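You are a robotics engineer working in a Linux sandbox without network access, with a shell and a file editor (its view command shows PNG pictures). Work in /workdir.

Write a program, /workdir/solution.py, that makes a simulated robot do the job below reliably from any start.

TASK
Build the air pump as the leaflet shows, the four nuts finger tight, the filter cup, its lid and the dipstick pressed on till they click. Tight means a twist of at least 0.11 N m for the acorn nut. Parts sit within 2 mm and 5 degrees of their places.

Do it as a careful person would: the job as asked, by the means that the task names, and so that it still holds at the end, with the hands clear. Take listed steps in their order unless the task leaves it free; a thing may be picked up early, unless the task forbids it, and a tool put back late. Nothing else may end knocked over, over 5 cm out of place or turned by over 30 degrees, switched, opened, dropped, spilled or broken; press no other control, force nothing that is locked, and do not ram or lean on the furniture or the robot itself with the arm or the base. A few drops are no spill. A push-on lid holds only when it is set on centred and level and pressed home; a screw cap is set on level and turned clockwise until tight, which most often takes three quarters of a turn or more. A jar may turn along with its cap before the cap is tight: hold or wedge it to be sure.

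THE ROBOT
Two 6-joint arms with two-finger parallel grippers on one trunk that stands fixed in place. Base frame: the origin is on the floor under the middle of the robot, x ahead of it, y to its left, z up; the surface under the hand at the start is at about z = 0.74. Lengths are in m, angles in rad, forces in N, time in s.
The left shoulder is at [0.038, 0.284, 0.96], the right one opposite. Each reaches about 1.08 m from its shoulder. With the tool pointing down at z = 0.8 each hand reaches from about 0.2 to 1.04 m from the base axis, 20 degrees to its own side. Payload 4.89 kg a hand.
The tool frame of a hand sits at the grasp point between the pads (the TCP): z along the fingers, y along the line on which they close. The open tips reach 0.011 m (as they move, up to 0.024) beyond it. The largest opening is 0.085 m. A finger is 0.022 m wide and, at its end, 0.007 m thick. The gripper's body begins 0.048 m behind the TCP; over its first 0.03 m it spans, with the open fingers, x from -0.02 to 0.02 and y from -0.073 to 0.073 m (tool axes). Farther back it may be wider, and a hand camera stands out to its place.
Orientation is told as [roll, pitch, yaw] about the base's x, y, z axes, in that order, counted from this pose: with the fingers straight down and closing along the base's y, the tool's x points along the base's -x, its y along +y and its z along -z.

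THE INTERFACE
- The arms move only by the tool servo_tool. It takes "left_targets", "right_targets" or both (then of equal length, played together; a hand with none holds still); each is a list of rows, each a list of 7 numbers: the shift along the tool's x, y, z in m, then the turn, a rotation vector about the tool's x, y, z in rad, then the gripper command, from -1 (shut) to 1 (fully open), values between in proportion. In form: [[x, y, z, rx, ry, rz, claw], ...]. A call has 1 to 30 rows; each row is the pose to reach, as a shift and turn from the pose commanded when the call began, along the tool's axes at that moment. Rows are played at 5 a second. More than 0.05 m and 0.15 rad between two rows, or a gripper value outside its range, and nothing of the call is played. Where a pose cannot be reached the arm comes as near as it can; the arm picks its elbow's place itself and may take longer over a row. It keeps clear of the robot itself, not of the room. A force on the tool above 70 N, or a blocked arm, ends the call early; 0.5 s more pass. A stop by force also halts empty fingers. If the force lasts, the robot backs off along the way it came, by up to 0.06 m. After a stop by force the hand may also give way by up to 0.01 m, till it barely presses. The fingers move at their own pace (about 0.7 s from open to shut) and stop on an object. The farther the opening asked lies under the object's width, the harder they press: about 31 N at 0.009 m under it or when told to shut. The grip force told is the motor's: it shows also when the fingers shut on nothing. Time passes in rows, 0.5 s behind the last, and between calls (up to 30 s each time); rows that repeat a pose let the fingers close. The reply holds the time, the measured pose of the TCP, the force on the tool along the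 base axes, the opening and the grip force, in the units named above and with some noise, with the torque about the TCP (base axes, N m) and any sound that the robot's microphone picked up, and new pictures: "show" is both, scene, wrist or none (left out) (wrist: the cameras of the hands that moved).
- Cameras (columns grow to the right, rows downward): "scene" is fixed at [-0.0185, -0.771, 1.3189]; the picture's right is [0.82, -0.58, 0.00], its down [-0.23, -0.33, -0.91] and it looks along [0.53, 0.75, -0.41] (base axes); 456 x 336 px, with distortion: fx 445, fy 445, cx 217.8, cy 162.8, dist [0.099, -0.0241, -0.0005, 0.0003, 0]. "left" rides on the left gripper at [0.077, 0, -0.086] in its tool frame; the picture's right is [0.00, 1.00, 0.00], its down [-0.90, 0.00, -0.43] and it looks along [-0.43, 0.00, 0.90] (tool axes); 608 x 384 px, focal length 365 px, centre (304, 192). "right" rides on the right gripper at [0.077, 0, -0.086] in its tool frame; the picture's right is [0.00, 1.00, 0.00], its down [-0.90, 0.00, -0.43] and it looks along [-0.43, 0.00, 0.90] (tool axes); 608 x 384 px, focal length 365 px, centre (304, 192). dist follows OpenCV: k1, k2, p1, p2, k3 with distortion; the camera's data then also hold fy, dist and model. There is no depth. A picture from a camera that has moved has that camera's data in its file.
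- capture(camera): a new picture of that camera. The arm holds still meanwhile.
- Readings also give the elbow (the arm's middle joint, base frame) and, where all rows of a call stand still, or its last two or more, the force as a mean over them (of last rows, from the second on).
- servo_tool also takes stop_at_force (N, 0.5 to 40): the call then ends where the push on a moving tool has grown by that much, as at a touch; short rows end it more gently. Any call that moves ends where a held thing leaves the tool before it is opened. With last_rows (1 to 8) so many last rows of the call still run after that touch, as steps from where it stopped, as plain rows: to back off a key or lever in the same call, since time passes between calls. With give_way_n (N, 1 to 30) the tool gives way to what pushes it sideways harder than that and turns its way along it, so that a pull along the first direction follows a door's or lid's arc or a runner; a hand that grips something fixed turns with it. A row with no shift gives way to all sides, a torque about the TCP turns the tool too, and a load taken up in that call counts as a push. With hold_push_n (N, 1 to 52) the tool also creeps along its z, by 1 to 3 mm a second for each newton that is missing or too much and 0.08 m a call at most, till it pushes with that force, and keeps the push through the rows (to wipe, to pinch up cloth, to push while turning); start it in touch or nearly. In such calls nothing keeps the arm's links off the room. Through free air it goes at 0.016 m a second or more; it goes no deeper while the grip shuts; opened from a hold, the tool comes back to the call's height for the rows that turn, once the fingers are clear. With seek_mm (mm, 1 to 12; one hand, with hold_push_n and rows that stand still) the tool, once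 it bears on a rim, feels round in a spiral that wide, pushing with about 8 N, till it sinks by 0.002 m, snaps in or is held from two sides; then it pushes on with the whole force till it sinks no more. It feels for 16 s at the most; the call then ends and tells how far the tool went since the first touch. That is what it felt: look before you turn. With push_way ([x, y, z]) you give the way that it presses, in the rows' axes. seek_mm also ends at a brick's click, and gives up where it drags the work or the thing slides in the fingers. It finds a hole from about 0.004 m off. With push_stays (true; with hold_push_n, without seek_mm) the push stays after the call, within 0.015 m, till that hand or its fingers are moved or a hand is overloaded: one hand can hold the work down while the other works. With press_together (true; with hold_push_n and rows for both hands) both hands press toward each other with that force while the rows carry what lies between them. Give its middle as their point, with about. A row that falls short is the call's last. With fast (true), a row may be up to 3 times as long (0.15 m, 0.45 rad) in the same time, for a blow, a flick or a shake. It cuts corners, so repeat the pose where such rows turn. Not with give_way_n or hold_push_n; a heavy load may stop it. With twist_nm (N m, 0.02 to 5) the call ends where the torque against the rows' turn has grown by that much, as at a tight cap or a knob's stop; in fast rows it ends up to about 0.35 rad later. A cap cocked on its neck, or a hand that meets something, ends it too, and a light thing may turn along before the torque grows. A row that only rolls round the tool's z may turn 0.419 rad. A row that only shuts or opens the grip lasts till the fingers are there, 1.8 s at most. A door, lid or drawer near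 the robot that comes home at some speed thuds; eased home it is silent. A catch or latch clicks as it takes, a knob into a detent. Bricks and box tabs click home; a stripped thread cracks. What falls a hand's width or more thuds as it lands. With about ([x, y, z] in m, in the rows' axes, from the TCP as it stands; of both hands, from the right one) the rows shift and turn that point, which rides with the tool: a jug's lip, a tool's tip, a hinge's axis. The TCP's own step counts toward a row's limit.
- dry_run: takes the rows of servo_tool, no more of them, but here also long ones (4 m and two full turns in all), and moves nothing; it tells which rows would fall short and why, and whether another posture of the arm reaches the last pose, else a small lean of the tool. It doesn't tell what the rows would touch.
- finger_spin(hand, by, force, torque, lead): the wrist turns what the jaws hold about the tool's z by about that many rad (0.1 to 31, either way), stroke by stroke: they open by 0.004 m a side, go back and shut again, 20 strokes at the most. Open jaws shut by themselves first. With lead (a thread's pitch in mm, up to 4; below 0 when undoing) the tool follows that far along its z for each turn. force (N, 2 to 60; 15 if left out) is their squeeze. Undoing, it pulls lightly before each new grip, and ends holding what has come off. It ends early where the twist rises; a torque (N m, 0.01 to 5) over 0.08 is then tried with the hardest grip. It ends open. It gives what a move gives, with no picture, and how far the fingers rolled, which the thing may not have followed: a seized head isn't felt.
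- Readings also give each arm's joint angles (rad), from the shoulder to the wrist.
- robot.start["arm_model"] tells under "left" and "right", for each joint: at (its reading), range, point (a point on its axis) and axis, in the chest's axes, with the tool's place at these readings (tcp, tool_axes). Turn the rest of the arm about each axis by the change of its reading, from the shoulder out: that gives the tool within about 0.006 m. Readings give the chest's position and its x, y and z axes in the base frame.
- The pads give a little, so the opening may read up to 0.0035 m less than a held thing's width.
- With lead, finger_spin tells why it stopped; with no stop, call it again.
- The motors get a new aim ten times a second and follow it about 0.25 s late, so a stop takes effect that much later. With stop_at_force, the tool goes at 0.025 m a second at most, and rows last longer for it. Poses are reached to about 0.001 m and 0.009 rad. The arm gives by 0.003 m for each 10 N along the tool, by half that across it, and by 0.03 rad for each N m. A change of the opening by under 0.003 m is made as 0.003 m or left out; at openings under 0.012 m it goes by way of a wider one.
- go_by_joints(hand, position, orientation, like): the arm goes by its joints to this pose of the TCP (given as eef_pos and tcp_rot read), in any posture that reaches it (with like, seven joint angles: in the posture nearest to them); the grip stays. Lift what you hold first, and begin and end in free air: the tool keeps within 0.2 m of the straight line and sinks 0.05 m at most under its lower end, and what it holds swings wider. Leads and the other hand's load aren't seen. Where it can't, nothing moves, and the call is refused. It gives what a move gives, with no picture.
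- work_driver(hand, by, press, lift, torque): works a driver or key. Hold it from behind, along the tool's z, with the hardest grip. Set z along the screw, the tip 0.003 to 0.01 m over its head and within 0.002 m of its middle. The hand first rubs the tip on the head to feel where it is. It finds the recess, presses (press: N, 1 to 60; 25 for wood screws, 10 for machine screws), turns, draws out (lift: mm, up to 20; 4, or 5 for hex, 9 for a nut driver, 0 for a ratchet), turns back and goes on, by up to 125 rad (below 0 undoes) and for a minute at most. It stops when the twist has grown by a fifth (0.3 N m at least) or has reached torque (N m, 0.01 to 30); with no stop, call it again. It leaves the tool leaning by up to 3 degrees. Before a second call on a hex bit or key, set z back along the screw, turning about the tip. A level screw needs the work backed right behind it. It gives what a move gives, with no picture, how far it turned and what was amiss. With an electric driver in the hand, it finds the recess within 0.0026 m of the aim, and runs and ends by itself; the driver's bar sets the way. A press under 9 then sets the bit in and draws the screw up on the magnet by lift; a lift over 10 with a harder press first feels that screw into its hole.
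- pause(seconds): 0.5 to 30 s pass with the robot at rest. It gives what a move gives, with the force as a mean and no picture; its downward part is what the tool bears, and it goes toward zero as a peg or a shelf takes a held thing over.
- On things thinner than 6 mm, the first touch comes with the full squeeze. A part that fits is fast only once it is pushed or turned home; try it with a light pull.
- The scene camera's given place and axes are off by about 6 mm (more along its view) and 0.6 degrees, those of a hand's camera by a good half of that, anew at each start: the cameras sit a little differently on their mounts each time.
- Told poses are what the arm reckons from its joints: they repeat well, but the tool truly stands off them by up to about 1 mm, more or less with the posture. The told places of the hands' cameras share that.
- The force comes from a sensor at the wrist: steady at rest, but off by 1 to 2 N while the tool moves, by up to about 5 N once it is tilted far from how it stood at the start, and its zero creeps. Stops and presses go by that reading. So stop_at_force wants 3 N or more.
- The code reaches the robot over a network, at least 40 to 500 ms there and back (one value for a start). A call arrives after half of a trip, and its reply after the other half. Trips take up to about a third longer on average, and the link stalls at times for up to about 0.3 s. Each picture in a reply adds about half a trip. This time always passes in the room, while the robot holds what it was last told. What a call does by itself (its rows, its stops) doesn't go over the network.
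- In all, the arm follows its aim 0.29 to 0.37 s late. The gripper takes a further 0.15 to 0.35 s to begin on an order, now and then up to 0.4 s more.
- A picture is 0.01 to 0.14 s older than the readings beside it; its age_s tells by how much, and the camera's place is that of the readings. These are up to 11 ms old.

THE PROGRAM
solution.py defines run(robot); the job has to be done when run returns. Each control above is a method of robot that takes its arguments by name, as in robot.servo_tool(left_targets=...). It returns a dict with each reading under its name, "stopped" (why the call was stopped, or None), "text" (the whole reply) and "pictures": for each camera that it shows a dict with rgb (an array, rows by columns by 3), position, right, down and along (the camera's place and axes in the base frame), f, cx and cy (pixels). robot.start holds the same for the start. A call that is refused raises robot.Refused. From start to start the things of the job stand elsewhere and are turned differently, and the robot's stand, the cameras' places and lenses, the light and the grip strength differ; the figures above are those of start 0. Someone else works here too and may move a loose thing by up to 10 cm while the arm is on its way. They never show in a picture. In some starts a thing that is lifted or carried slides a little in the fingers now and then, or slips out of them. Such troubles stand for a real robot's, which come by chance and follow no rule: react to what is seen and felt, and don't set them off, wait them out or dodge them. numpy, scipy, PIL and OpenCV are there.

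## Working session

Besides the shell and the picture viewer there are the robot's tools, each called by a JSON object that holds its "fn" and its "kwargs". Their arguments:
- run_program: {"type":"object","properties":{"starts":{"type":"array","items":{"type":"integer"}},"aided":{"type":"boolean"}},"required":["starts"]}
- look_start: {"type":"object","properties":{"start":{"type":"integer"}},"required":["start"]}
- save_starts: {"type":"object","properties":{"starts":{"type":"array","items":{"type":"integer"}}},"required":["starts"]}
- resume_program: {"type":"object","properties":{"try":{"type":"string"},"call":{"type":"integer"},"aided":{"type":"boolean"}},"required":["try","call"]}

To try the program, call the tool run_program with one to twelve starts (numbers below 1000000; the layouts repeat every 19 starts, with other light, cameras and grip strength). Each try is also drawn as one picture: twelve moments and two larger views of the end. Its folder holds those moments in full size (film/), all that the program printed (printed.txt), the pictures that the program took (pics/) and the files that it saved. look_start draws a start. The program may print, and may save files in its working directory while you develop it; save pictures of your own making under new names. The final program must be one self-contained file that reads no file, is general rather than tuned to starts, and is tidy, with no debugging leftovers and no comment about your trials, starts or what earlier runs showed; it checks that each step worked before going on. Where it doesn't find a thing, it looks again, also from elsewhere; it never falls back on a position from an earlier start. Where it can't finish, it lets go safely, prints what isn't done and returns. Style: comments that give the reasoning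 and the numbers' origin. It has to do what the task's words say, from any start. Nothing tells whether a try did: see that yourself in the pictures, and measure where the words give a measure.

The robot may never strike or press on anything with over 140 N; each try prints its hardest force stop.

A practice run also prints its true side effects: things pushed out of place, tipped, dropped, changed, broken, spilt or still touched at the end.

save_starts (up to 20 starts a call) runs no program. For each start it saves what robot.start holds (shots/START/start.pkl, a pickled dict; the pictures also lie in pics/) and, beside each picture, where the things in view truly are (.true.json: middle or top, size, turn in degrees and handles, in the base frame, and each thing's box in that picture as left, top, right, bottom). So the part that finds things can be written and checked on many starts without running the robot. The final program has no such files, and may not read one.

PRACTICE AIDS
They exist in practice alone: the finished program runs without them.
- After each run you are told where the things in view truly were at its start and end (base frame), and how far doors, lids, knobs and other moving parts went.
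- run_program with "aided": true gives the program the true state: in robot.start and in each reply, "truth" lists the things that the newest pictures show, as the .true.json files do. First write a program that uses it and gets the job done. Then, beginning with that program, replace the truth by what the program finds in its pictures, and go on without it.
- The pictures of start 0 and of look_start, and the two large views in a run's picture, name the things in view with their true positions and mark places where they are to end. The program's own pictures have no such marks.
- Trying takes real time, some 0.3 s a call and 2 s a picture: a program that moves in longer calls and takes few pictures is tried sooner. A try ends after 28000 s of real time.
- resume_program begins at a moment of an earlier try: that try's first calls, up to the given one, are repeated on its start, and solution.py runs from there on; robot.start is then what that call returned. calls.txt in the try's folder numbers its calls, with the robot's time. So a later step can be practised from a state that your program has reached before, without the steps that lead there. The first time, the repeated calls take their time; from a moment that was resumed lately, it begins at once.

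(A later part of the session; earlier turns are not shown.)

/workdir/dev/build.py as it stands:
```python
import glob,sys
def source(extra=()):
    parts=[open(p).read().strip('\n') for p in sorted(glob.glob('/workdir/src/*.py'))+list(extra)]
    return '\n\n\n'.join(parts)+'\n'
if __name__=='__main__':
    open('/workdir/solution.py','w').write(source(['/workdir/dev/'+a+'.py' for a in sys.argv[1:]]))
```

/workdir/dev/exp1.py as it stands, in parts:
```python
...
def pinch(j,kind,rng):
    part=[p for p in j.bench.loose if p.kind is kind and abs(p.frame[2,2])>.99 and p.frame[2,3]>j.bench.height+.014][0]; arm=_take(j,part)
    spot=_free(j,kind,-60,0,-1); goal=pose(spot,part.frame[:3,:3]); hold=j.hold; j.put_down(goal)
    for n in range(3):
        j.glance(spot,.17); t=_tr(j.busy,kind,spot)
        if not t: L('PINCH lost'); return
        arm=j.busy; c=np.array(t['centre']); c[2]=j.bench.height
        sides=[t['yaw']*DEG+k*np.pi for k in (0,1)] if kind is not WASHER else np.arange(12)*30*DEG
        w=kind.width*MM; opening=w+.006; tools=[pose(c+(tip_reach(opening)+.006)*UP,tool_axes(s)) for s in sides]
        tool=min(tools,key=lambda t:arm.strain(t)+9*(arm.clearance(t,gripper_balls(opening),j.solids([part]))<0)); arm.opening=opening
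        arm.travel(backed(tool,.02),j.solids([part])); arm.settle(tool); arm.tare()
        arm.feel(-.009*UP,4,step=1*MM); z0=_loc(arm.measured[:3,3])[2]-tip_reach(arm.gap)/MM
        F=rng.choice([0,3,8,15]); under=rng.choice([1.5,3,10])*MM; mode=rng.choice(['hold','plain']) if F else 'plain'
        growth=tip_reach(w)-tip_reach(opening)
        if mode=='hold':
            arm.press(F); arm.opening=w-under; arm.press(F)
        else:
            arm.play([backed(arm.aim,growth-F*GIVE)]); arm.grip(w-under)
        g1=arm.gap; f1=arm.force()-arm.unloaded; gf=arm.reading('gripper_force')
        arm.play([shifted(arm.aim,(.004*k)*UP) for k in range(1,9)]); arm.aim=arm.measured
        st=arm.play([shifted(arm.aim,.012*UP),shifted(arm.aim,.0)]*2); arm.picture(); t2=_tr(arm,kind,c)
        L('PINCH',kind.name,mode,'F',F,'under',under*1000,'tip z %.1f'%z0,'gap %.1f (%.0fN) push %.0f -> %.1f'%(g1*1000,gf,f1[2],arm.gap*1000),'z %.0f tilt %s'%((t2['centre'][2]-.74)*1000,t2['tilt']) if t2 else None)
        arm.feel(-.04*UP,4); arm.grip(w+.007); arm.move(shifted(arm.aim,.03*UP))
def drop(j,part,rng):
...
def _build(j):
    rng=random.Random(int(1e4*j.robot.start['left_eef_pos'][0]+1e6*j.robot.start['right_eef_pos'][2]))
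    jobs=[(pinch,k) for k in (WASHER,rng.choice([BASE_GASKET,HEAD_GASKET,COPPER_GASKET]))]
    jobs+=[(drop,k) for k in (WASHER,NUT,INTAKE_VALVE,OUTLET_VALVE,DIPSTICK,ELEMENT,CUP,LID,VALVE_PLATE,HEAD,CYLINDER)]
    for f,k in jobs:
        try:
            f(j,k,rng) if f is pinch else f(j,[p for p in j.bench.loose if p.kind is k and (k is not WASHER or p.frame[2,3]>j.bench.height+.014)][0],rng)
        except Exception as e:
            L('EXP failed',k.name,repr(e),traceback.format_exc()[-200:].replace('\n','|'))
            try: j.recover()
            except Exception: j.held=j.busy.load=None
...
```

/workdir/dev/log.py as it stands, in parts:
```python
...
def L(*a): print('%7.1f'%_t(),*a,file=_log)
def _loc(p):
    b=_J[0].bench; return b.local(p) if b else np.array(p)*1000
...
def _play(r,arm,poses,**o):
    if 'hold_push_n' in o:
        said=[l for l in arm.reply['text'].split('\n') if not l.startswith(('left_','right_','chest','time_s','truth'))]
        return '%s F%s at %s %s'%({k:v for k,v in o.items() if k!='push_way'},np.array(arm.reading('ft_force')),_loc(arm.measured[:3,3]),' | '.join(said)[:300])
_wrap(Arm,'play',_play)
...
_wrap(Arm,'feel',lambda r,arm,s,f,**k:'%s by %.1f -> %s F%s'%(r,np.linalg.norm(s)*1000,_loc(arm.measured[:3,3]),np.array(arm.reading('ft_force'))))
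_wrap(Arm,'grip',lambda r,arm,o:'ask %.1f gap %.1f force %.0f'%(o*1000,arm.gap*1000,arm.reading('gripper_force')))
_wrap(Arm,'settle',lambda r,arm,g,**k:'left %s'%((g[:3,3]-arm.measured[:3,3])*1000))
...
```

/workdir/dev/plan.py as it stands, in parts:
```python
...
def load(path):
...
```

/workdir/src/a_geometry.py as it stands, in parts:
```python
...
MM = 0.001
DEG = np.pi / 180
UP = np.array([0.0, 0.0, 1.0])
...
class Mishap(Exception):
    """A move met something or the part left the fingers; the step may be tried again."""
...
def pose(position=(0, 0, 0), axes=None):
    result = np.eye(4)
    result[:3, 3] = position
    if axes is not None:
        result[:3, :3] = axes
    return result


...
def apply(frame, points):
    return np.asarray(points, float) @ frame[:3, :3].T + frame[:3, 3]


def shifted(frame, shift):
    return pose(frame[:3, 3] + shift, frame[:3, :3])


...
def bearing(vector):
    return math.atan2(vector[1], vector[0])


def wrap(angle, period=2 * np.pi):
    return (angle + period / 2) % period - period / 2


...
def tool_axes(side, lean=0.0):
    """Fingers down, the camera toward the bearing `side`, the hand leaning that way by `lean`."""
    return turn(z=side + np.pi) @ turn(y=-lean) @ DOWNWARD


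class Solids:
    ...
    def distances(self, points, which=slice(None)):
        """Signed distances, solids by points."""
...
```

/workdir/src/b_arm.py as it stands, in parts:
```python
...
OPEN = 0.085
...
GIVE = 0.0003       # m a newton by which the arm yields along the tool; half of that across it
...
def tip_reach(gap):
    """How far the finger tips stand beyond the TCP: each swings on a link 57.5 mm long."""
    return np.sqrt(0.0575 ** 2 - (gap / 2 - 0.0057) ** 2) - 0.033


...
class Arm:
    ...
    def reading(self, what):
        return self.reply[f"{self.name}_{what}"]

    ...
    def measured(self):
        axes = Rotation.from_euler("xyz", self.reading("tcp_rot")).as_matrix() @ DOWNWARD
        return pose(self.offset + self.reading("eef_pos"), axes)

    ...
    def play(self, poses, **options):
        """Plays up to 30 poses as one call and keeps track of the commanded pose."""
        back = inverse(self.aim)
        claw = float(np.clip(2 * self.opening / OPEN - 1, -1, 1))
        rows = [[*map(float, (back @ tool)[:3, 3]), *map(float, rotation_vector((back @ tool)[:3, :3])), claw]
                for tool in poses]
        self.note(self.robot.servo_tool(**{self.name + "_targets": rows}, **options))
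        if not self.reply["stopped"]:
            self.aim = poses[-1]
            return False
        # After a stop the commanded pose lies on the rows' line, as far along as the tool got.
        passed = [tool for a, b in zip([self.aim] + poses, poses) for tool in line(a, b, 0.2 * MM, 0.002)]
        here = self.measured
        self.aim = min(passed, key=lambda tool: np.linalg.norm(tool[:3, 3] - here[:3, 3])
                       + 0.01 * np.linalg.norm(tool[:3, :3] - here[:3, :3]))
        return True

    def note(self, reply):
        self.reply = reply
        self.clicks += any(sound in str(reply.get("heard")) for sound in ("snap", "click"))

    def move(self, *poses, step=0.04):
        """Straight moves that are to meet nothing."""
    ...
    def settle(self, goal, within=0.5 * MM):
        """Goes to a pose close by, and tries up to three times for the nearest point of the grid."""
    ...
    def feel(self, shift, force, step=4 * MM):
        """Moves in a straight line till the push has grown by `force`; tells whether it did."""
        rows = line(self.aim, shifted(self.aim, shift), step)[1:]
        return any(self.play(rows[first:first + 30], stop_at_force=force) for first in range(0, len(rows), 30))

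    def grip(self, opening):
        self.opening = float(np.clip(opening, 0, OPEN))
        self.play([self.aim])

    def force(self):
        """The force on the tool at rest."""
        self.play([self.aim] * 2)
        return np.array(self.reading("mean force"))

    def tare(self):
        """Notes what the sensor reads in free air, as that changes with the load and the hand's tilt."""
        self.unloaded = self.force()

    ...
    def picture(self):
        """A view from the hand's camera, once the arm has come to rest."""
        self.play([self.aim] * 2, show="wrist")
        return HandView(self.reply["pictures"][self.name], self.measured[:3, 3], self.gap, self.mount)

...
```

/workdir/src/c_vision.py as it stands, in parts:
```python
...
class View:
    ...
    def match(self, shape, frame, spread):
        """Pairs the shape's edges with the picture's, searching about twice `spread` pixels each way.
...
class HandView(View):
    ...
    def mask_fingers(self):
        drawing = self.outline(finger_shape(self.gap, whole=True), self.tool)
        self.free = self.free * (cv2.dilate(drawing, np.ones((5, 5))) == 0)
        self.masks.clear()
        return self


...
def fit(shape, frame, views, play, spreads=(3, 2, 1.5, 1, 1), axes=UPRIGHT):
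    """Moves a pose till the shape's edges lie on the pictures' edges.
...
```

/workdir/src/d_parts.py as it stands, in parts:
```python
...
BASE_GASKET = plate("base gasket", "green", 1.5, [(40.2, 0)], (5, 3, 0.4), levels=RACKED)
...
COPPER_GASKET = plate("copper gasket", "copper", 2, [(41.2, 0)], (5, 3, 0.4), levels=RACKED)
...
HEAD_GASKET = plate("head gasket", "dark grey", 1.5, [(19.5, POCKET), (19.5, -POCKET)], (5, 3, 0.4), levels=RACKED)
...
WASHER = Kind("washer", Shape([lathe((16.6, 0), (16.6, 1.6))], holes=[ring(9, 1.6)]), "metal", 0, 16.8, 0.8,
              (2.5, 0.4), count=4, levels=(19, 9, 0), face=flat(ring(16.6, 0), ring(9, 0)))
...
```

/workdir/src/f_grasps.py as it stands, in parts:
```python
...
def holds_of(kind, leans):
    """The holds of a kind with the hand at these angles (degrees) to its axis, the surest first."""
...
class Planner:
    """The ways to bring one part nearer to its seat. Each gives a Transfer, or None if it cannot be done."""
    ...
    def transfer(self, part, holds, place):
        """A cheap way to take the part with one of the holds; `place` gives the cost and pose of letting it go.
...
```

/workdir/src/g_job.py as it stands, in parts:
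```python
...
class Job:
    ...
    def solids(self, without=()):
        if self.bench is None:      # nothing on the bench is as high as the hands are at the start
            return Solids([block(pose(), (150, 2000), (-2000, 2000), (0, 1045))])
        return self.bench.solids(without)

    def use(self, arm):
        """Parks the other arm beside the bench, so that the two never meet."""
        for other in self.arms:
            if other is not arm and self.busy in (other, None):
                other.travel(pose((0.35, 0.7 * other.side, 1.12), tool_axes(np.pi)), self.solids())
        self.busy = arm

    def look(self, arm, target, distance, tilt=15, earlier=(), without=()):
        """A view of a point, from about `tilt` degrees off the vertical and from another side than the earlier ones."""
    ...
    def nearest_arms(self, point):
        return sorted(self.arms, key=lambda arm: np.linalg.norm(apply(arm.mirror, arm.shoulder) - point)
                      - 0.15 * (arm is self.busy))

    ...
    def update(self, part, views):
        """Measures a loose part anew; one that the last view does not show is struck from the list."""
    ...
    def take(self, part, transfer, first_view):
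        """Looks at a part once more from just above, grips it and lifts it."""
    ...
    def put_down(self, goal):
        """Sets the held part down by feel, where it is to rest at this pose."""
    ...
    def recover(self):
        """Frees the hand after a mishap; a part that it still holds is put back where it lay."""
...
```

```bash
cd /workdir && for d in runs/023_* runs/025_*; do python3 - $d <<'E'
import sys,re
d=sys.argv[1]; cur=None; n=0; out=[]; g=None
for l in open(d+'/log.txt'):
    if '=====' in l: cur=l.split('=====')[1].split('calls')[0].strip()
    m=re.match(r'\s*([\d.]+) grip ask ([\d.]+) gap ([\d.]+) force (\d+)',l)
    if m and int(m[4])>12: n+=1; g=float(m[1]); w=m[3]
    if 'left the tool' in l and ' note ' in l:
        t=float(l.split()[0]); out.append('%s#%d w%s +%.1fs at %s'%(cur,n,w,t-g,re.search(r'at (\[[^\]]*\]) gap',l)[1]))
print(d[5:],'grips',n,out)
E
done
```

```text
023_start100 grips 10 ['washer#9 w16.7 +35.0s at [  43.6 -195.4   47. ]']
023_start101 grips 8 ['cylinder head#8 w58.0 +4.3s at [-56.7 125.1 252.4]']
023_start103 grips 12 ['washer#11 w16.8 +3.3s at [  48.3 -281.3  200.9]']
023_start104 grips 24 []
023_start106 grips 12 ['washer#9 w58.0 +40.6s at [  44.2 -247.4   49.6]']
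023_start108 grips 11 []
023_start111 grips 29 ['valve plate#4 w81.9 +3.4s at [-36.7 195.9 208.1]', 'acorn nut#14 w16.0 +1.5s at [ -62.2 -198.3   50.8]', 'dipstick#29 w19.5 +11.2s at [  24.4 -100.9  316.6]']
023_start112 grips 14 ['washer#9 w16.8 +5.3s at [ 27.8   3.4 248.2]', 'washer#12 w16.8 +3.7s at [  47.9 -270.   247.8]']
023_start113 grips 30 ['acorn nut#19 w16.0 +9.1s at [-139.9  -61.1   77.9]']
023_start95 grips 27 ['washer#11 w16.8 +31.0s at [  44.4 -295.4   45.4]']
023_start96 grips 12 ['washer#12 w16.6 +3.1s at [  54.  -246.5  214.2]']
023_start98 grips 28 ['acorn nut#16 w16.0 +9.3s at [ -86.8 -274.7   36.9]']
025_start114 grips 12 ['None#1 w16.8 +24.0s at [-140.5 -340.    26.5]', 'None#2 w16.8 +5.0s at [-140.5 -343.    54.1]', 'None#2 w16.8 +26.6s at [-126.7 -351.3   24.4]', 'None#2 w16.8 +28.0s at [-126.6 -351.2   26.5]']
025_start115 grips 10 ['None#2 w58.1 +54.9s at [ -62.3 -329.    21.2]', 'None#2 w58.1 +118.0s at [ -51.8 -328.9   30.2]']
025_start116 grips 12 ['None#2 w16.8 +2.1s at [-141.3 -309.4   32.4]', 'None#3 w57.9 +76.7s at [ -48.7 -299.4   21.1]', 'None#3 w57.9 +104.0s at [ -43.2 -299.    21. ]']
025_start117 grips 12 ['None#1 w16.8 +24.3s at [-101.1 -230.    26.5]', 'None#1 w16.8 +54.9s at [ -98.9 -226.5   26.8]', 'None#2 w58.0 +57.0s at [ -70.5 -400.1   22.9]', 'None#2 w58.0 +86.1s at [ -66.3 -400.    31.6]', 'None#2 w58.0 +108.1s at [ -61.5 -399.6   22.2]', 'None#4 w16.0 +2.6s at [  -6.8 -253.    86.6]', 'None#7 w20.1 +1.8s at [-115.3 -330.3   51. ]']
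025_start118 grips 11 []
025_start119 grips 13 ['None#1 w16.8 +23.2s at [ -98.9 -140.6   26.3]', 'None#1 w16.8 +51.8s at [ -98.9 -141.    31.9]', 'None#2 w58.0 +51.9s at [ -58.6 -359.4   20.8]', 'None#3 w51.2 +2.5s at [ -50.2 -359.9   29.4]']
```

```bash
cd /workdir && grep -h "in_fingers" runs/023_*/log.txt | python3 -c "
import sys,re
import numpy as np
for l in sys.stdin:
    m=re.search(r'moved\(tool\) \[([^\]]*)\] rot \[([^\]]*)\]',l); a=np.array(m[1].split(),float); r=np.array(m[2].split(),float)
    if np.linalg.norm(a)>1.5 or np.linalg.norm(r)>4: print(l.strip()[:170])
" | head -50; grep -h in_fingers runs/023_*/log.txt | wc -l; python3 - <<'E'
import json,glob
for n in range(19):
    f=glob.glob('/workdir/shots/%d/pics/*scene*.true.json'%n)+glob.glob('/workdir/shots/%d/pics/*right*.true.json'%n)
    s=set()
    for p in f:
        T=json.load(open(p)); T=T if isinstance(T,list) else T.get('things',T)
        for t in T:
            if 'washer' in t['name'] and (t['centre'][2]<.759 or t['tilt']>1): s.add((tuple(t['centre']),t['tilt']))
    if s: print(n,s)
E
```

```text
204.5 in_fingers #23 moved(tool) [ 0.7 -0.   4.9] rot [-0.1 -0.4  0. ] support 0.90 (was 0.24) err[0.4 0.  0.3] tilt0
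571.0 in_fingers #50 moved(tool) [1.2 0.  6.9] rot [ 0.1 -0.6 -0. ] support 0.75 (was 0.15) err[-0.2  0.5  0.4] tilt1
2025.7 in_fingers #121 moved(tool) [0.  0.1 2.2] rot [-0.1  1.2 -0. ] support 0.83 (was 0.23) err[ 0.1  0.3 -0.1] tilt0
2089.5 in_fingers #125 moved(tool) [-0.7  0.2  1.4] rot [-0.   7.8  0. ] support 0.77 (was 0.53) err[-0.4  0.3 -5.1] tilt90
384.0 in_fingers #39 moved(tool) [-0.6  0.1  2. ] rot [ 0.  3. -0.] support 0.71 (was 0.48) err[ 0.   0.1 -1.9] tilt0
675.6 in_fingers #66 moved(tool) [-0.   0.  -0.1] rot [-0.  -4.6  0. ] support 0.82 (was 0.72) err[ 0.2 -1.  -0.7] tilt90
993.5 in_fingers #79 moved(tool) [-0.  -0.2  2.2] rot [-0.  -0.8  0. ] support 0.55 (was 0.20) err[-0.3 -0.3  1.1] tilt90
203
8 {((0.584, -0.131, 0.75), 0)}
11 {((0.486, -0.23, 0.75), 0)}
```

```bash
cd /workdir
cat > dev/exp2.py <<'E'
# ---- experiment: pinching thin parts off the bench ----
import random
def _take(j,part):
    def plan():
        arms=j.nearest_arms(part.waist)
        return Planner(j.bench,arms,part,type('S',(),dict(kind=part.kind))).transfer(part,holds_of(part.kind,(0,9,-9,18,-18)),lambda arm,hold:(0,part.frame))
    tr=plan()
    if not tr: raise Mishap('no plan')
    view=j.look(tr.arm,part.waist,0.16+part.kind.width*MM/2,without=[part]); j.update(part,[view.mask_fingers()]); tr=plan(); j.use(tr.arm); j.take(part,tr,view); return tr.arm
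_loc0=locate
def locate(kind,frame,views,*a):
    p=_loc0(kind,frame,views,*a); b=_J[0].bench
    if kind is WASHER:
        z=min(kind.levels,key=lambda l:abs(b.height+l*MM-p.frame[2,3])); f=p.frame.copy(); f[2,3]=b.height+z*MM
        p.frame=fit(kind.shape,f,views,(.003,.003,0,0,0,0)); p.score=max(p.score,.5)
    return p
WASHER.depths=(7,)
def _tr(arm,kind,near):
    T=[t for t in arm.reply.get('truth') or [] if kind.name in t['name'] and t['centre'][2]<.755]
    return min(T,key=lambda t:np.linalg.norm(np.subtract(t['centre'],near)[:2])) if T else None
def _free(j,kind,x,y,side):
    S=j.solids(); c=[j.bench.spot(a,b) for a in range(-140,0,10) for b in range(-440,440,10) if b*side>60]; c=np.array(c)
    r=S.distances(c+5*MM*UP)[1:].min(0); return c[np.argmax(np.minimum(r,.085)-.02*np.linalg.norm(c-j.bench.spot(x,y),axis=1))]
def pinch(j,kind,rng,count):
    part=[p for p in j.bench.loose if p.kind is kind and abs(p.frame[2,2])>.99 and p.frame[2,3]>j.bench.height+.014][0]; arm=_take(j,part)
    spot=_free(j,kind,-60,0,arm.side)
    if kind is not WASHER and _loc(spot)[1]<0: spot=_free(j,kind,-60,0,1)
    goal=pose(spot,part.frame[:3,:3]); j.put_down(goal); axes0=arm.aim[:3,:3]
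    side0=bearing(axes0[:,0])
    for n in range(count):
        arm.move(pose(spot+.09*UP,tool_axes(side0))); arm.opening=.07; arm.picture(); t=_tr(arm,kind,spot)
        if not t or np.linalg.norm(np.subtract(t['centre'],spot)[:2])>.05: L('PINCH lost',t); return
        c=np.array(t['centre'])+arm.offset*0; spot=c*(1,1,0)+j.bench.height*UP
        side=side0 if kind is WASHER else side0+wrap(t['yaw']*DEG-side0,np.pi)
        margin=rng.choice([2,3,6])*MM; under=rng.choice([1,2,3,10])*MM; F=rng.choice([1,4,8,14,25]); mode=rng.choice(['hold','plain']); lean=rng.choice([0,0,0,8,20]); slow=rng.choice([0,1])
        w=kind.width*MM; opening=w+2*margin; axes=tool_axes(side,lean*DEG)
        low=np.array([(9.5 if lean else 0)*MM,0,tip_reach(opening)])
        if (axes@low)[2]>(axes@(low*(-1,1,1)))[2]: low[0]*=-1
        tool=pose(spot+.005*UP-axes@low,axes); arm.opening=opening
        arm.move(shifted(tool,.02*UP)); arm.settle(tool); arm.tare()
        arm.feel(-.009*UP,3,step=1*MM); z0=_loc(apply(arm.measured,low))[2]
        cant=arm.measured[2,1]/DEG
        if mode=='hold':
            a=arm.aim; rows=[[0,0,0,0,0,0,2*o/OPEN-1] for o in [opening]*8+[w-under]*8]
            arm.note(j.robot.servo_tool(**{arm.name+'_targets':rows},hold_push_n=F,push_way=[float(p) for p in -a[2,:3]])); arm.opening=w-under
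            f0=F; f1=arm.reading('ft_force')[2]-arm.unloaded[2]
        else:
            for k in range(3):
                f0=(arm.force()-arm.unloaded)[2]
                if abs(f0-F)<1.5: break
                arm.play([shifted(arm.aim,-(F-f0)*GIVE*UP)])
            arm.grip(w-under); f1=(arm.force()-arm.unloaded)[2]
        g1,gf=arm.gap,arm.reading('gripper_force'); z1=_loc(apply(arm.measured,low*(1,1,0)+(0,0,tip_reach(arm.gap))))[2]
        top=.012; rows=[shifted(arm.aim,k*(.0006 if slow else .012)*UP) for k in range(1,21 if slow else 2)]
        st=arm.play(rows+rows[-1:]); g2=arm.gap; gf2=arm.reading('gripper_force'); arm.aim=pose(arm.measured[:3,3],axes)
        ok=False
        if gf2>10:
            st=arm.play([shifted(arm.aim,d) for d in [.04*UP,.08*UP,(.03,0,.08),(0,0,.08),.04*UP,(0,0,0),(0,0,0)]]); ok=arm.reading('gripper_force')>10; arm.aim=pose(arm.measured[:3,3],axes)
        L('PINCH',kind.name.replace(' ','_'),mode,'F',F,'under',under*1000,'margin',margin*1000,'lean',lean,'slow',slow,'| tip %.1f cant %.1f push %.0f->%.0f tip %.1f gap %.1f (%.0fN) -> %.1f (%.0fN)'%(z0,cant,f0,f1,z1,g1*1000,gf,g2*1000,gf2),'OK' if ok else 'no')
        if ok: arm.feel(-.03*UP,3)
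        arm.grip(w+.007); arm.aim=pose(arm.measured[:3,3],axes); arm.move(shifted(arm.aim,.03*UP))
def _build(j):
    rng=random.Random(int(1e4*j.robot.start['left_eef_pos'][0]+1e6*j.robot.start['right_eef_pos'][2]))
    for k,n in ((WASHER,16),(rng.choice([BASE_GASKET,HEAD_GASKET,COPPER_GASKET]),10)):
        try: pinch(j,k,rng,n)
        except Exception as e:
            L('EXP failed',k.name,repr(e),traceback.format_exc()[-300:].replace('\n','|'))
            try: j.recover()
            except Exception: j.held=j.busy.load=None
Job.build=_build
E
python3 dev/build.py log exp2
```

```text
(no output)
```

{"fn": "run_program", "kwargs": {"starts": [133,135,136,137,138,139], "aided": true}}

```text
start 133: the program ran to its end; ended at 588 s after 280 calls; force stops 0; side effects: none; picture: runs/026_start133/film.png
truly, at the start (base frame, m): base gasket middle [0.583, 0.282, 0.762], turned -86.0 degrees; copper gasket middle [0.479, 0.388, 0.762], turned -87.0 degrees; head gasket middle [0.568, 0.389, 0.762], turned -83.0 degrees; valve plate middle [0.501, 0.28, 0.765], turned -90.0 degrees; finned cylinder middle [0.364, 0.103, 0.77], turned -92.0 degrees; intake valve middle [0.638, -0.217, 0.748], turned 170.0 degrees; outlet valve middle [0.432, 0.087, 0.748], turned 65.0 degrees; cylinder head middle [0.373, 0.382, 0.756], turned -108.0 degrees; stud washer middle [0.585, -0.065, 0.76], turned -90.0 degrees; stud washer middle [0.585, -0.115, 0.76], turned -90.0 degrees; stud washer middle [0.585, -0.165, 0.76], turned -90.0 degrees; stud washer middle [0.585, -0.215, 0.76], turned -90.0 degrees; filter element middle [0.553, -0.35, 0.751], turned 110.0 degrees; acorn nut middle [0.46, 0.045, 0.747], turned -16.0 degrees; acorn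 nut middle [0.538, 0.183, 0.747], turned 19.0 degrees; acorn nut middle [0.623, -0.317, 0.747], turned -53.0 degrees
truly, at the end (base frame, m): base gasket middle [0.401, 0.511, 0.741], turned -86.0 degrees; copper gasket middle [0.479, 0.388, 0.762], turned -87.0 degrees; head gasket middle [0.568, 0.389, 0.762], turned -83.0 degrees; valve plate middle [0.501, 0.28, 0.765], turned -90.0 degrees; finned cylinder middle [0.364, 0.103, 0.77], turned -92.0 degrees; intake valve middle [0.638, -0.217, 0.748], turned 170.0 degrees; outlet valve middle [0.432, 0.087, 0.748], turned 65.0 degrees; cylinder head middle [0.373, 0.382, 0.756], turned -108.0 degrees; filter element middle [0.553, -0.35, 0.751], turned 110.0 degrees; acorn nut middle [0.46, 0.045, 0.747], turned -16.0 degrees; acorn nut middle [0.538, 0.183, 0.747], turned 19.0 degrees; acorn nut middle [0.623, -0.317, 0.747], turned -53.0 degrees; acorn nut middle [0.467, -0.058, 0.747], turned 95.0 degrees; filter lid middle [0.508, -0.052, 0.754], turned -175.0 degrees; rotor vane middle [0.46, -0.621, 0.762], turned 0.0 degrees; rotor vane middle [0.46, -0.585, 0.762], turned 0.0 degrees
The pump is built.

start 135: the program ran to its end; ended at 460 s after 221 calls; force stops 0; side effects: none; picture: runs/026_start135/film.png
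truly, at the start (base frame, m): base gasket middle [0.536, 0.235, 0.762], turned -89.0 degrees; copper gasket middle [0.45, 0.344, 0.762], turned -86.0 degrees; head gasket middle [0.53, 0.342, 0.762], turned -90.0 degrees; valve plate middle [0.439, 0.233, 0.765], turned -85.0 degrees; finned cylinder middle [0.391, -0.106, 0.77], turned 91.0 degrees; intake valve middle [0.557, -0.056, 0.748], turned -171.0 degrees; outlet valve middle [0.409, 0.052, 0.748], turned -69.0 degrees; cylinder head middle [0.309, 0.368, 0.756], turned 156.0 degrees; stud washer middle [0.535, -0.115, 0.76], turned -90.0 degrees; stud washer middle [0.535, -0.165, 0.76], turned -90.0 degrees; stud washer middle [0.535, -0.215, 0.76], turned -90.0 degrees; stud washer middle [0.535, -0.265, 0.76], turned -90.0 degrees; filter element middle [0.39, -0.2, 0.751], turned 46.0 degrees; acorn nut middle [0.439, 0.112, 0.747], turned -48.0 degrees; acorn nut middle [0.327, 0.1, 0.747], turned -31.0 degrees; acorn nut middle [0.356, 0.032, 0.747], turned 13.0 degrees
truly, at the end (base frame, m): base gasket middle [0.536, 0.235, 0.762], turned -89.0 degrees; copper gasket middle [0.45, 0.344, 0.762], turned -86.0 degrees; head gasket middle [0.39, 0.462, 0.741], turned -90.0 degrees; valve plate middle [0.439, 0.233, 0.765], turned -85.0 degrees; finned cylinder middle [0.391, -0.106, 0.77], turned 91.0 degrees; intake valve middle [0.557, -0.056, 0.748], turned -171.0 degrees; cylinder head middle [0.309, 0.368, 0.756], turned 156.0 degrees; stud washer middle [0.349, -0.289, 0.741], turned -87.0 degrees; stud washer middle [0.535, -0.265, 0.76], turned -90.0 degrees; filter element middle [0.39, -0.2, 0.751], turned 46.0 degrees; acorn nut middle [0.439, 0.112, 0.747], turned -48.0 degrees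; acorn nut middle [0.514, -0.383, 0.747], turned -118.0 degrees; filter cup middle [0.575, -0.41, 0.749], turned -167.0 degrees; filter lid middle [0.415, -0.372, 0.754], turned -16.0 degrees; oil dipstick middle [0.46, -0.128, 0.75], turned 121.0 degrees; rotor vane middle [0.41, -0.671, 0.762], turned 0.0 degrees
The pump is built.

start 136: the program ran to its end; ended at 896 s after 454 calls; force stops 0; side effects: none; picture: runs/026_start136/film.png
truly, at the start (base frame, m): base gasket middle [0.631, 0.234, 0.762], turned -89.0 degrees; copper gasket middle [0.542, 0.335, 0.762], turned -79.0 degrees; head gasket middle [0.625, 0.335, 0.762], turned -87.0 degrees; valve plate middle [0.554, 0.221, 0.764], turned -95.0 degrees; finned cylinder middle [0.467, 0.021, 0.77], turned -155.0 degrees; intake valve middle [0.484, -0.058, 0.748], turned 44.0 degrees; outlet valve middle [0.475, -0.117, 0.748], turned 56.0 degrees; cylinder head middle [0.418, 0.302, 0.756], turned -112.0 degrees; stud washer middle [0.635, -0.115, 0.76], turned -90.0 degrees; stud washer middle [0.635, -0.165, 0.76], turned -90.0 degrees; stud washer middle [0.635, -0.215, 0.76], turned -90.0 degrees; stud washer middle [0.635, -0.265, 0.76], turned -90.0 degrees; filter element middle [0.582, -0.169, 0.751], turned -69.0 degrees; acorn nut middle [0.588, -0.08, 0.747], turned 90.0 degrees; acorn nut middle [0.6, -0.244, 0.747], turned -8.0 degrees; acorn nut middle [0.569, -0.309, 0.747], turned 83.0 degrees
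truly, at the end (base frame, m): base gasket middle [0.486, 0.458, 0.741], turned -90.0 degrees; copper gasket middle [0.542, 0.335, 0.762], turned -79.0 degrees; head gasket middle [0.625, 0.335, 0.762], turned -87.0 degrees; valve plate middle [0.554, 0.221, 0.764], turned -95.0 degrees; finned cylinder middle [0.467, 0.021, 0.77], turned -155.0 degrees; intake valve middle [0.484, -0.058, 0.748], turned 44.0 degrees; outlet valve middle [0.475, -0.117, 0.748], turned 56.0 degrees; cylinder head middle [0.418, 0.302, 0.756], turned -112.0 degrees; stud washer middle [0.562, -0.388, 0.741], turned 63.0 degrees; stud washer middle [0.635, -0.165, 0.76], turned -90.0 degrees; stud washer middle [0.635, -0.215, 0.76], turned -90.0 degrees; stud washer middle [0.635, -0.265, 0.76], turned -90.0 degrees; filter element middle [0.582, -0.169, 0.751], turned -69.0 degrees; acorn nut middle [0.588, -0.08, 0.747], turned 90.0 degrees; acorn nut middle [0.6, -0.244, 0.747], turned -8.0 degrees; acorn nut middle [0.569, -0.309, 0.747], turned 83.0 degrees
The pump is built.

start 137: the program ran to its end; ended at 568 s after 288 calls; force stops 0; side effects: none; picture: runs/026_start137/film.png
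truly, at the start (base frame, m): base gasket middle [0.482, 0.181, 0.762], turned -86.0 degrees; copper gasket middle [0.394, 0.3, 0.762], turned -85.0 degrees; head gasket middle [0.481, 0.295, 0.762], turned -86.0 degrees; valve plate middle [0.386, 0.17, 0.765], turned -95.0 degrees; finned cylinder middle [0.291, 0.276, 0.77], turned -115.0 degrees; intake valve middle [0.395, -0.129, 0.748], turned 156.0 degrees; outlet valve middle [0.4, -0.179, 0.748], turned -44.0 degrees; cylinder head middle [0.306, -0.019, 0.756], turned -45.0 degrees; stud washer middle [0.485, -0.165, 0.76], turned -90.0 degrees; stud washer middle [0.485, -0.215, 0.76], turned -90.0 degrees; stud washer middle [0.485, -0.265, 0.76], turned -90.0 degrees; stud washer middle [0.485, -0.315, 0.76], turned -90.0 degrees; filter element middle [0.443, -0.118, 0.751], turned 106.0 degrees; acorn nut middle [0.409, -0.267, 0.747], turned -10.0 degrees; acorn nut middle [0.347, -0.402, 0.747], turned -27.0 degrees; acorn nut middle [0.247, -0.132, 0.747], turned 6.0 degrees
truly, at the end (base frame, m): base gasket middle [0.482, 0.181, 0.762], turned -86.0 degrees; copper gasket middle [0.394, 0.3, 0.762], turned -85.0 degrees; head gasket middle [0.481, 0.295, 0.762], turned -86.0 degrees; valve plate middle [0.386, 0.17, 0.765], turned -95.0 degrees; finned cylinder middle [0.291, 0.276, 0.77], turned -115.0 degrees; stud washer middle [0.42, -0.452, 0.741], turned -100.0 degrees; stud washer middle [0.485, -0.315, 0.76], turned -90.0 degrees; acorn nut middle [0.347, -0.402, 0.747], turned -27.0 degrees; oil dipstick middle [0.548, -0.3, 0.75], turned 149.0 degrees; rotor vane middle [0.36, -0.685, 0.762], turned 0.0 degrees; rotor vane middle [0.36, -0.721, 0.762], turned 0.0 degrees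; end plate middle [0.48, -0.72, 0.747], turned -115.0 degrees; cylinder liner middle [0.48, -0.835, 0.758], turned -50.0 degrees
The pump is built.

start 138: the program ran to its end; ended at 589 s after 325 calls; force stops 1, the hardest at 70 N; side effects: none; picture: runs/026_start138/film.png
truly, at the start (base frame, m): base gasket middle [0.533, 0.271, 0.762], turned -90.0 degrees; copper gasket middle [0.439, 0.396, 0.762], turned -90.0 degrees; head gasket middle [0.537, 0.392, 0.762], turned -92.0 degrees; valve plate middle [0.437, 0.282, 0.765], turned -87.0 degrees; finned cylinder middle [0.306, 0.163, 0.77], turned -171.0 degrees; intake valve middle [0.583, -0.113, 0.748], turned -121.0 degrees; outlet valve middle [0.367, -0.215, 0.748], turned 93.0 degrees; cylinder head middle [0.335, 0.385, 0.756], turned -55.0 degrees; stud washer middle [0.535, -0.065, 0.76], turned -90.0 degrees; stud washer middle [0.535, -0.115, 0.76], turned -90.0 degrees; stud washer middle [0.535, -0.165, 0.76], turned -90.0 degrees; stud washer middle [0.535, -0.215, 0.76], turned -90.0 degrees; filter element middle [0.469, -0.196, 0.751], turned -33.0 degrees; acorn nut middle [0.442, 0.173, 0.747], turned -168.0 degrees; acorn nut middle [0.616, 0.169, 0.747], turned -136.0 degrees; acorn nut middle [0.372, -0.15, 0.747], turned 108.0 degrees
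truly, at the end (base frame, m): base gasket middle [0.533, 0.271, 0.762], turned -90.0 degrees; copper gasket middle [0.439, 0.396, 0.762], turned -90.0 degrees; head gasket middle [0.389, 0.511, 0.741], turned -92.0 degrees; intake valve middle [0.583, -0.113, 0.748], turned -121.0 degrees; cylinder head middle [0.335, 0.385, 0.756], turned -55.0 degrees; stud washer middle [0.395, -0.256, 0.741], turned 168.0 degrees; stud washer middle [0.535, -0.115, 0.76], turned -90.0 degrees; stud washer middle [0.535, -0.165, 0.76], turned -90.0 degrees; stud washer middle [0.535, -0.215, 0.76], turned -90.0 degrees; filter element middle [0.469, -0.196, 0.751], turned -33.0 degrees; acorn nut middle [0.417, -0.141, 0.747], turned -135.0 degrees; filter cup middle [0.473, -0.037, 0.749], turned 128.0 degrees; rotor vane middle [0.41, -0.621, 0.762], turned 0.0 degrees; rotor vane middle [0.41, -0.585, 0.762], turned 0.0 degrees; cylinder liner middle [0.53, -0.735, 0.758], turned -50.0 degrees; end plate middle [0.53, -0.62, 0.747], turned -115.0 degrees
The pump is built.

start 139: the program ran to its end; ended at 406 s after 197 calls; force stops 0; side effects: none; picture: runs/026_start139/film.png
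truly, at the start (base frame, m): base gasket middle [0.63, 0.227, 0.762], turned -90.0 degrees; copper gasket middle [0.554, 0.334, 0.761], turned -93.0 degrees; head gasket middle [0.63, 0.342, 0.762], turned -90.0 degrees; valve plate middle [0.537, 0.221, 0.765], turned -97.0 degrees; finned cylinder middle [0.428, 0.049, 0.77], turned -74.0 degrees; intake valve middle [0.702, -0.145, 0.748], turned 45.0 degrees; outlet valve middle [0.513, 0.034, 0.748], turned 68.0 degrees; cylinder head middle [0.435, 0.224, 0.756], turned -122.0 degrees; stud washer middle [0.635, -0.115, 0.76], turned -90.0 degrees; stud washer middle [0.635, -0.165, 0.76], turned -90.0 degrees; stud washer middle [0.635, -0.215, 0.76], turned -90.0 degrees; stud washer middle [0.635, -0.265, 0.76], turned -90.0 degrees; filter element middle [0.566, -0.265, 0.751], turned -3.0 degrees; acorn nut middle [0.595, 0.109, 0.747], turned 73.0 degrees; acorn nut middle [0.389, -0.071, 0.747], turned 12.0 degrees; acorn nut middle [0.523, -0.107, 0.747], turned 87.0 degrees
truly, at the end (base frame, m): 
The pump is built.
```

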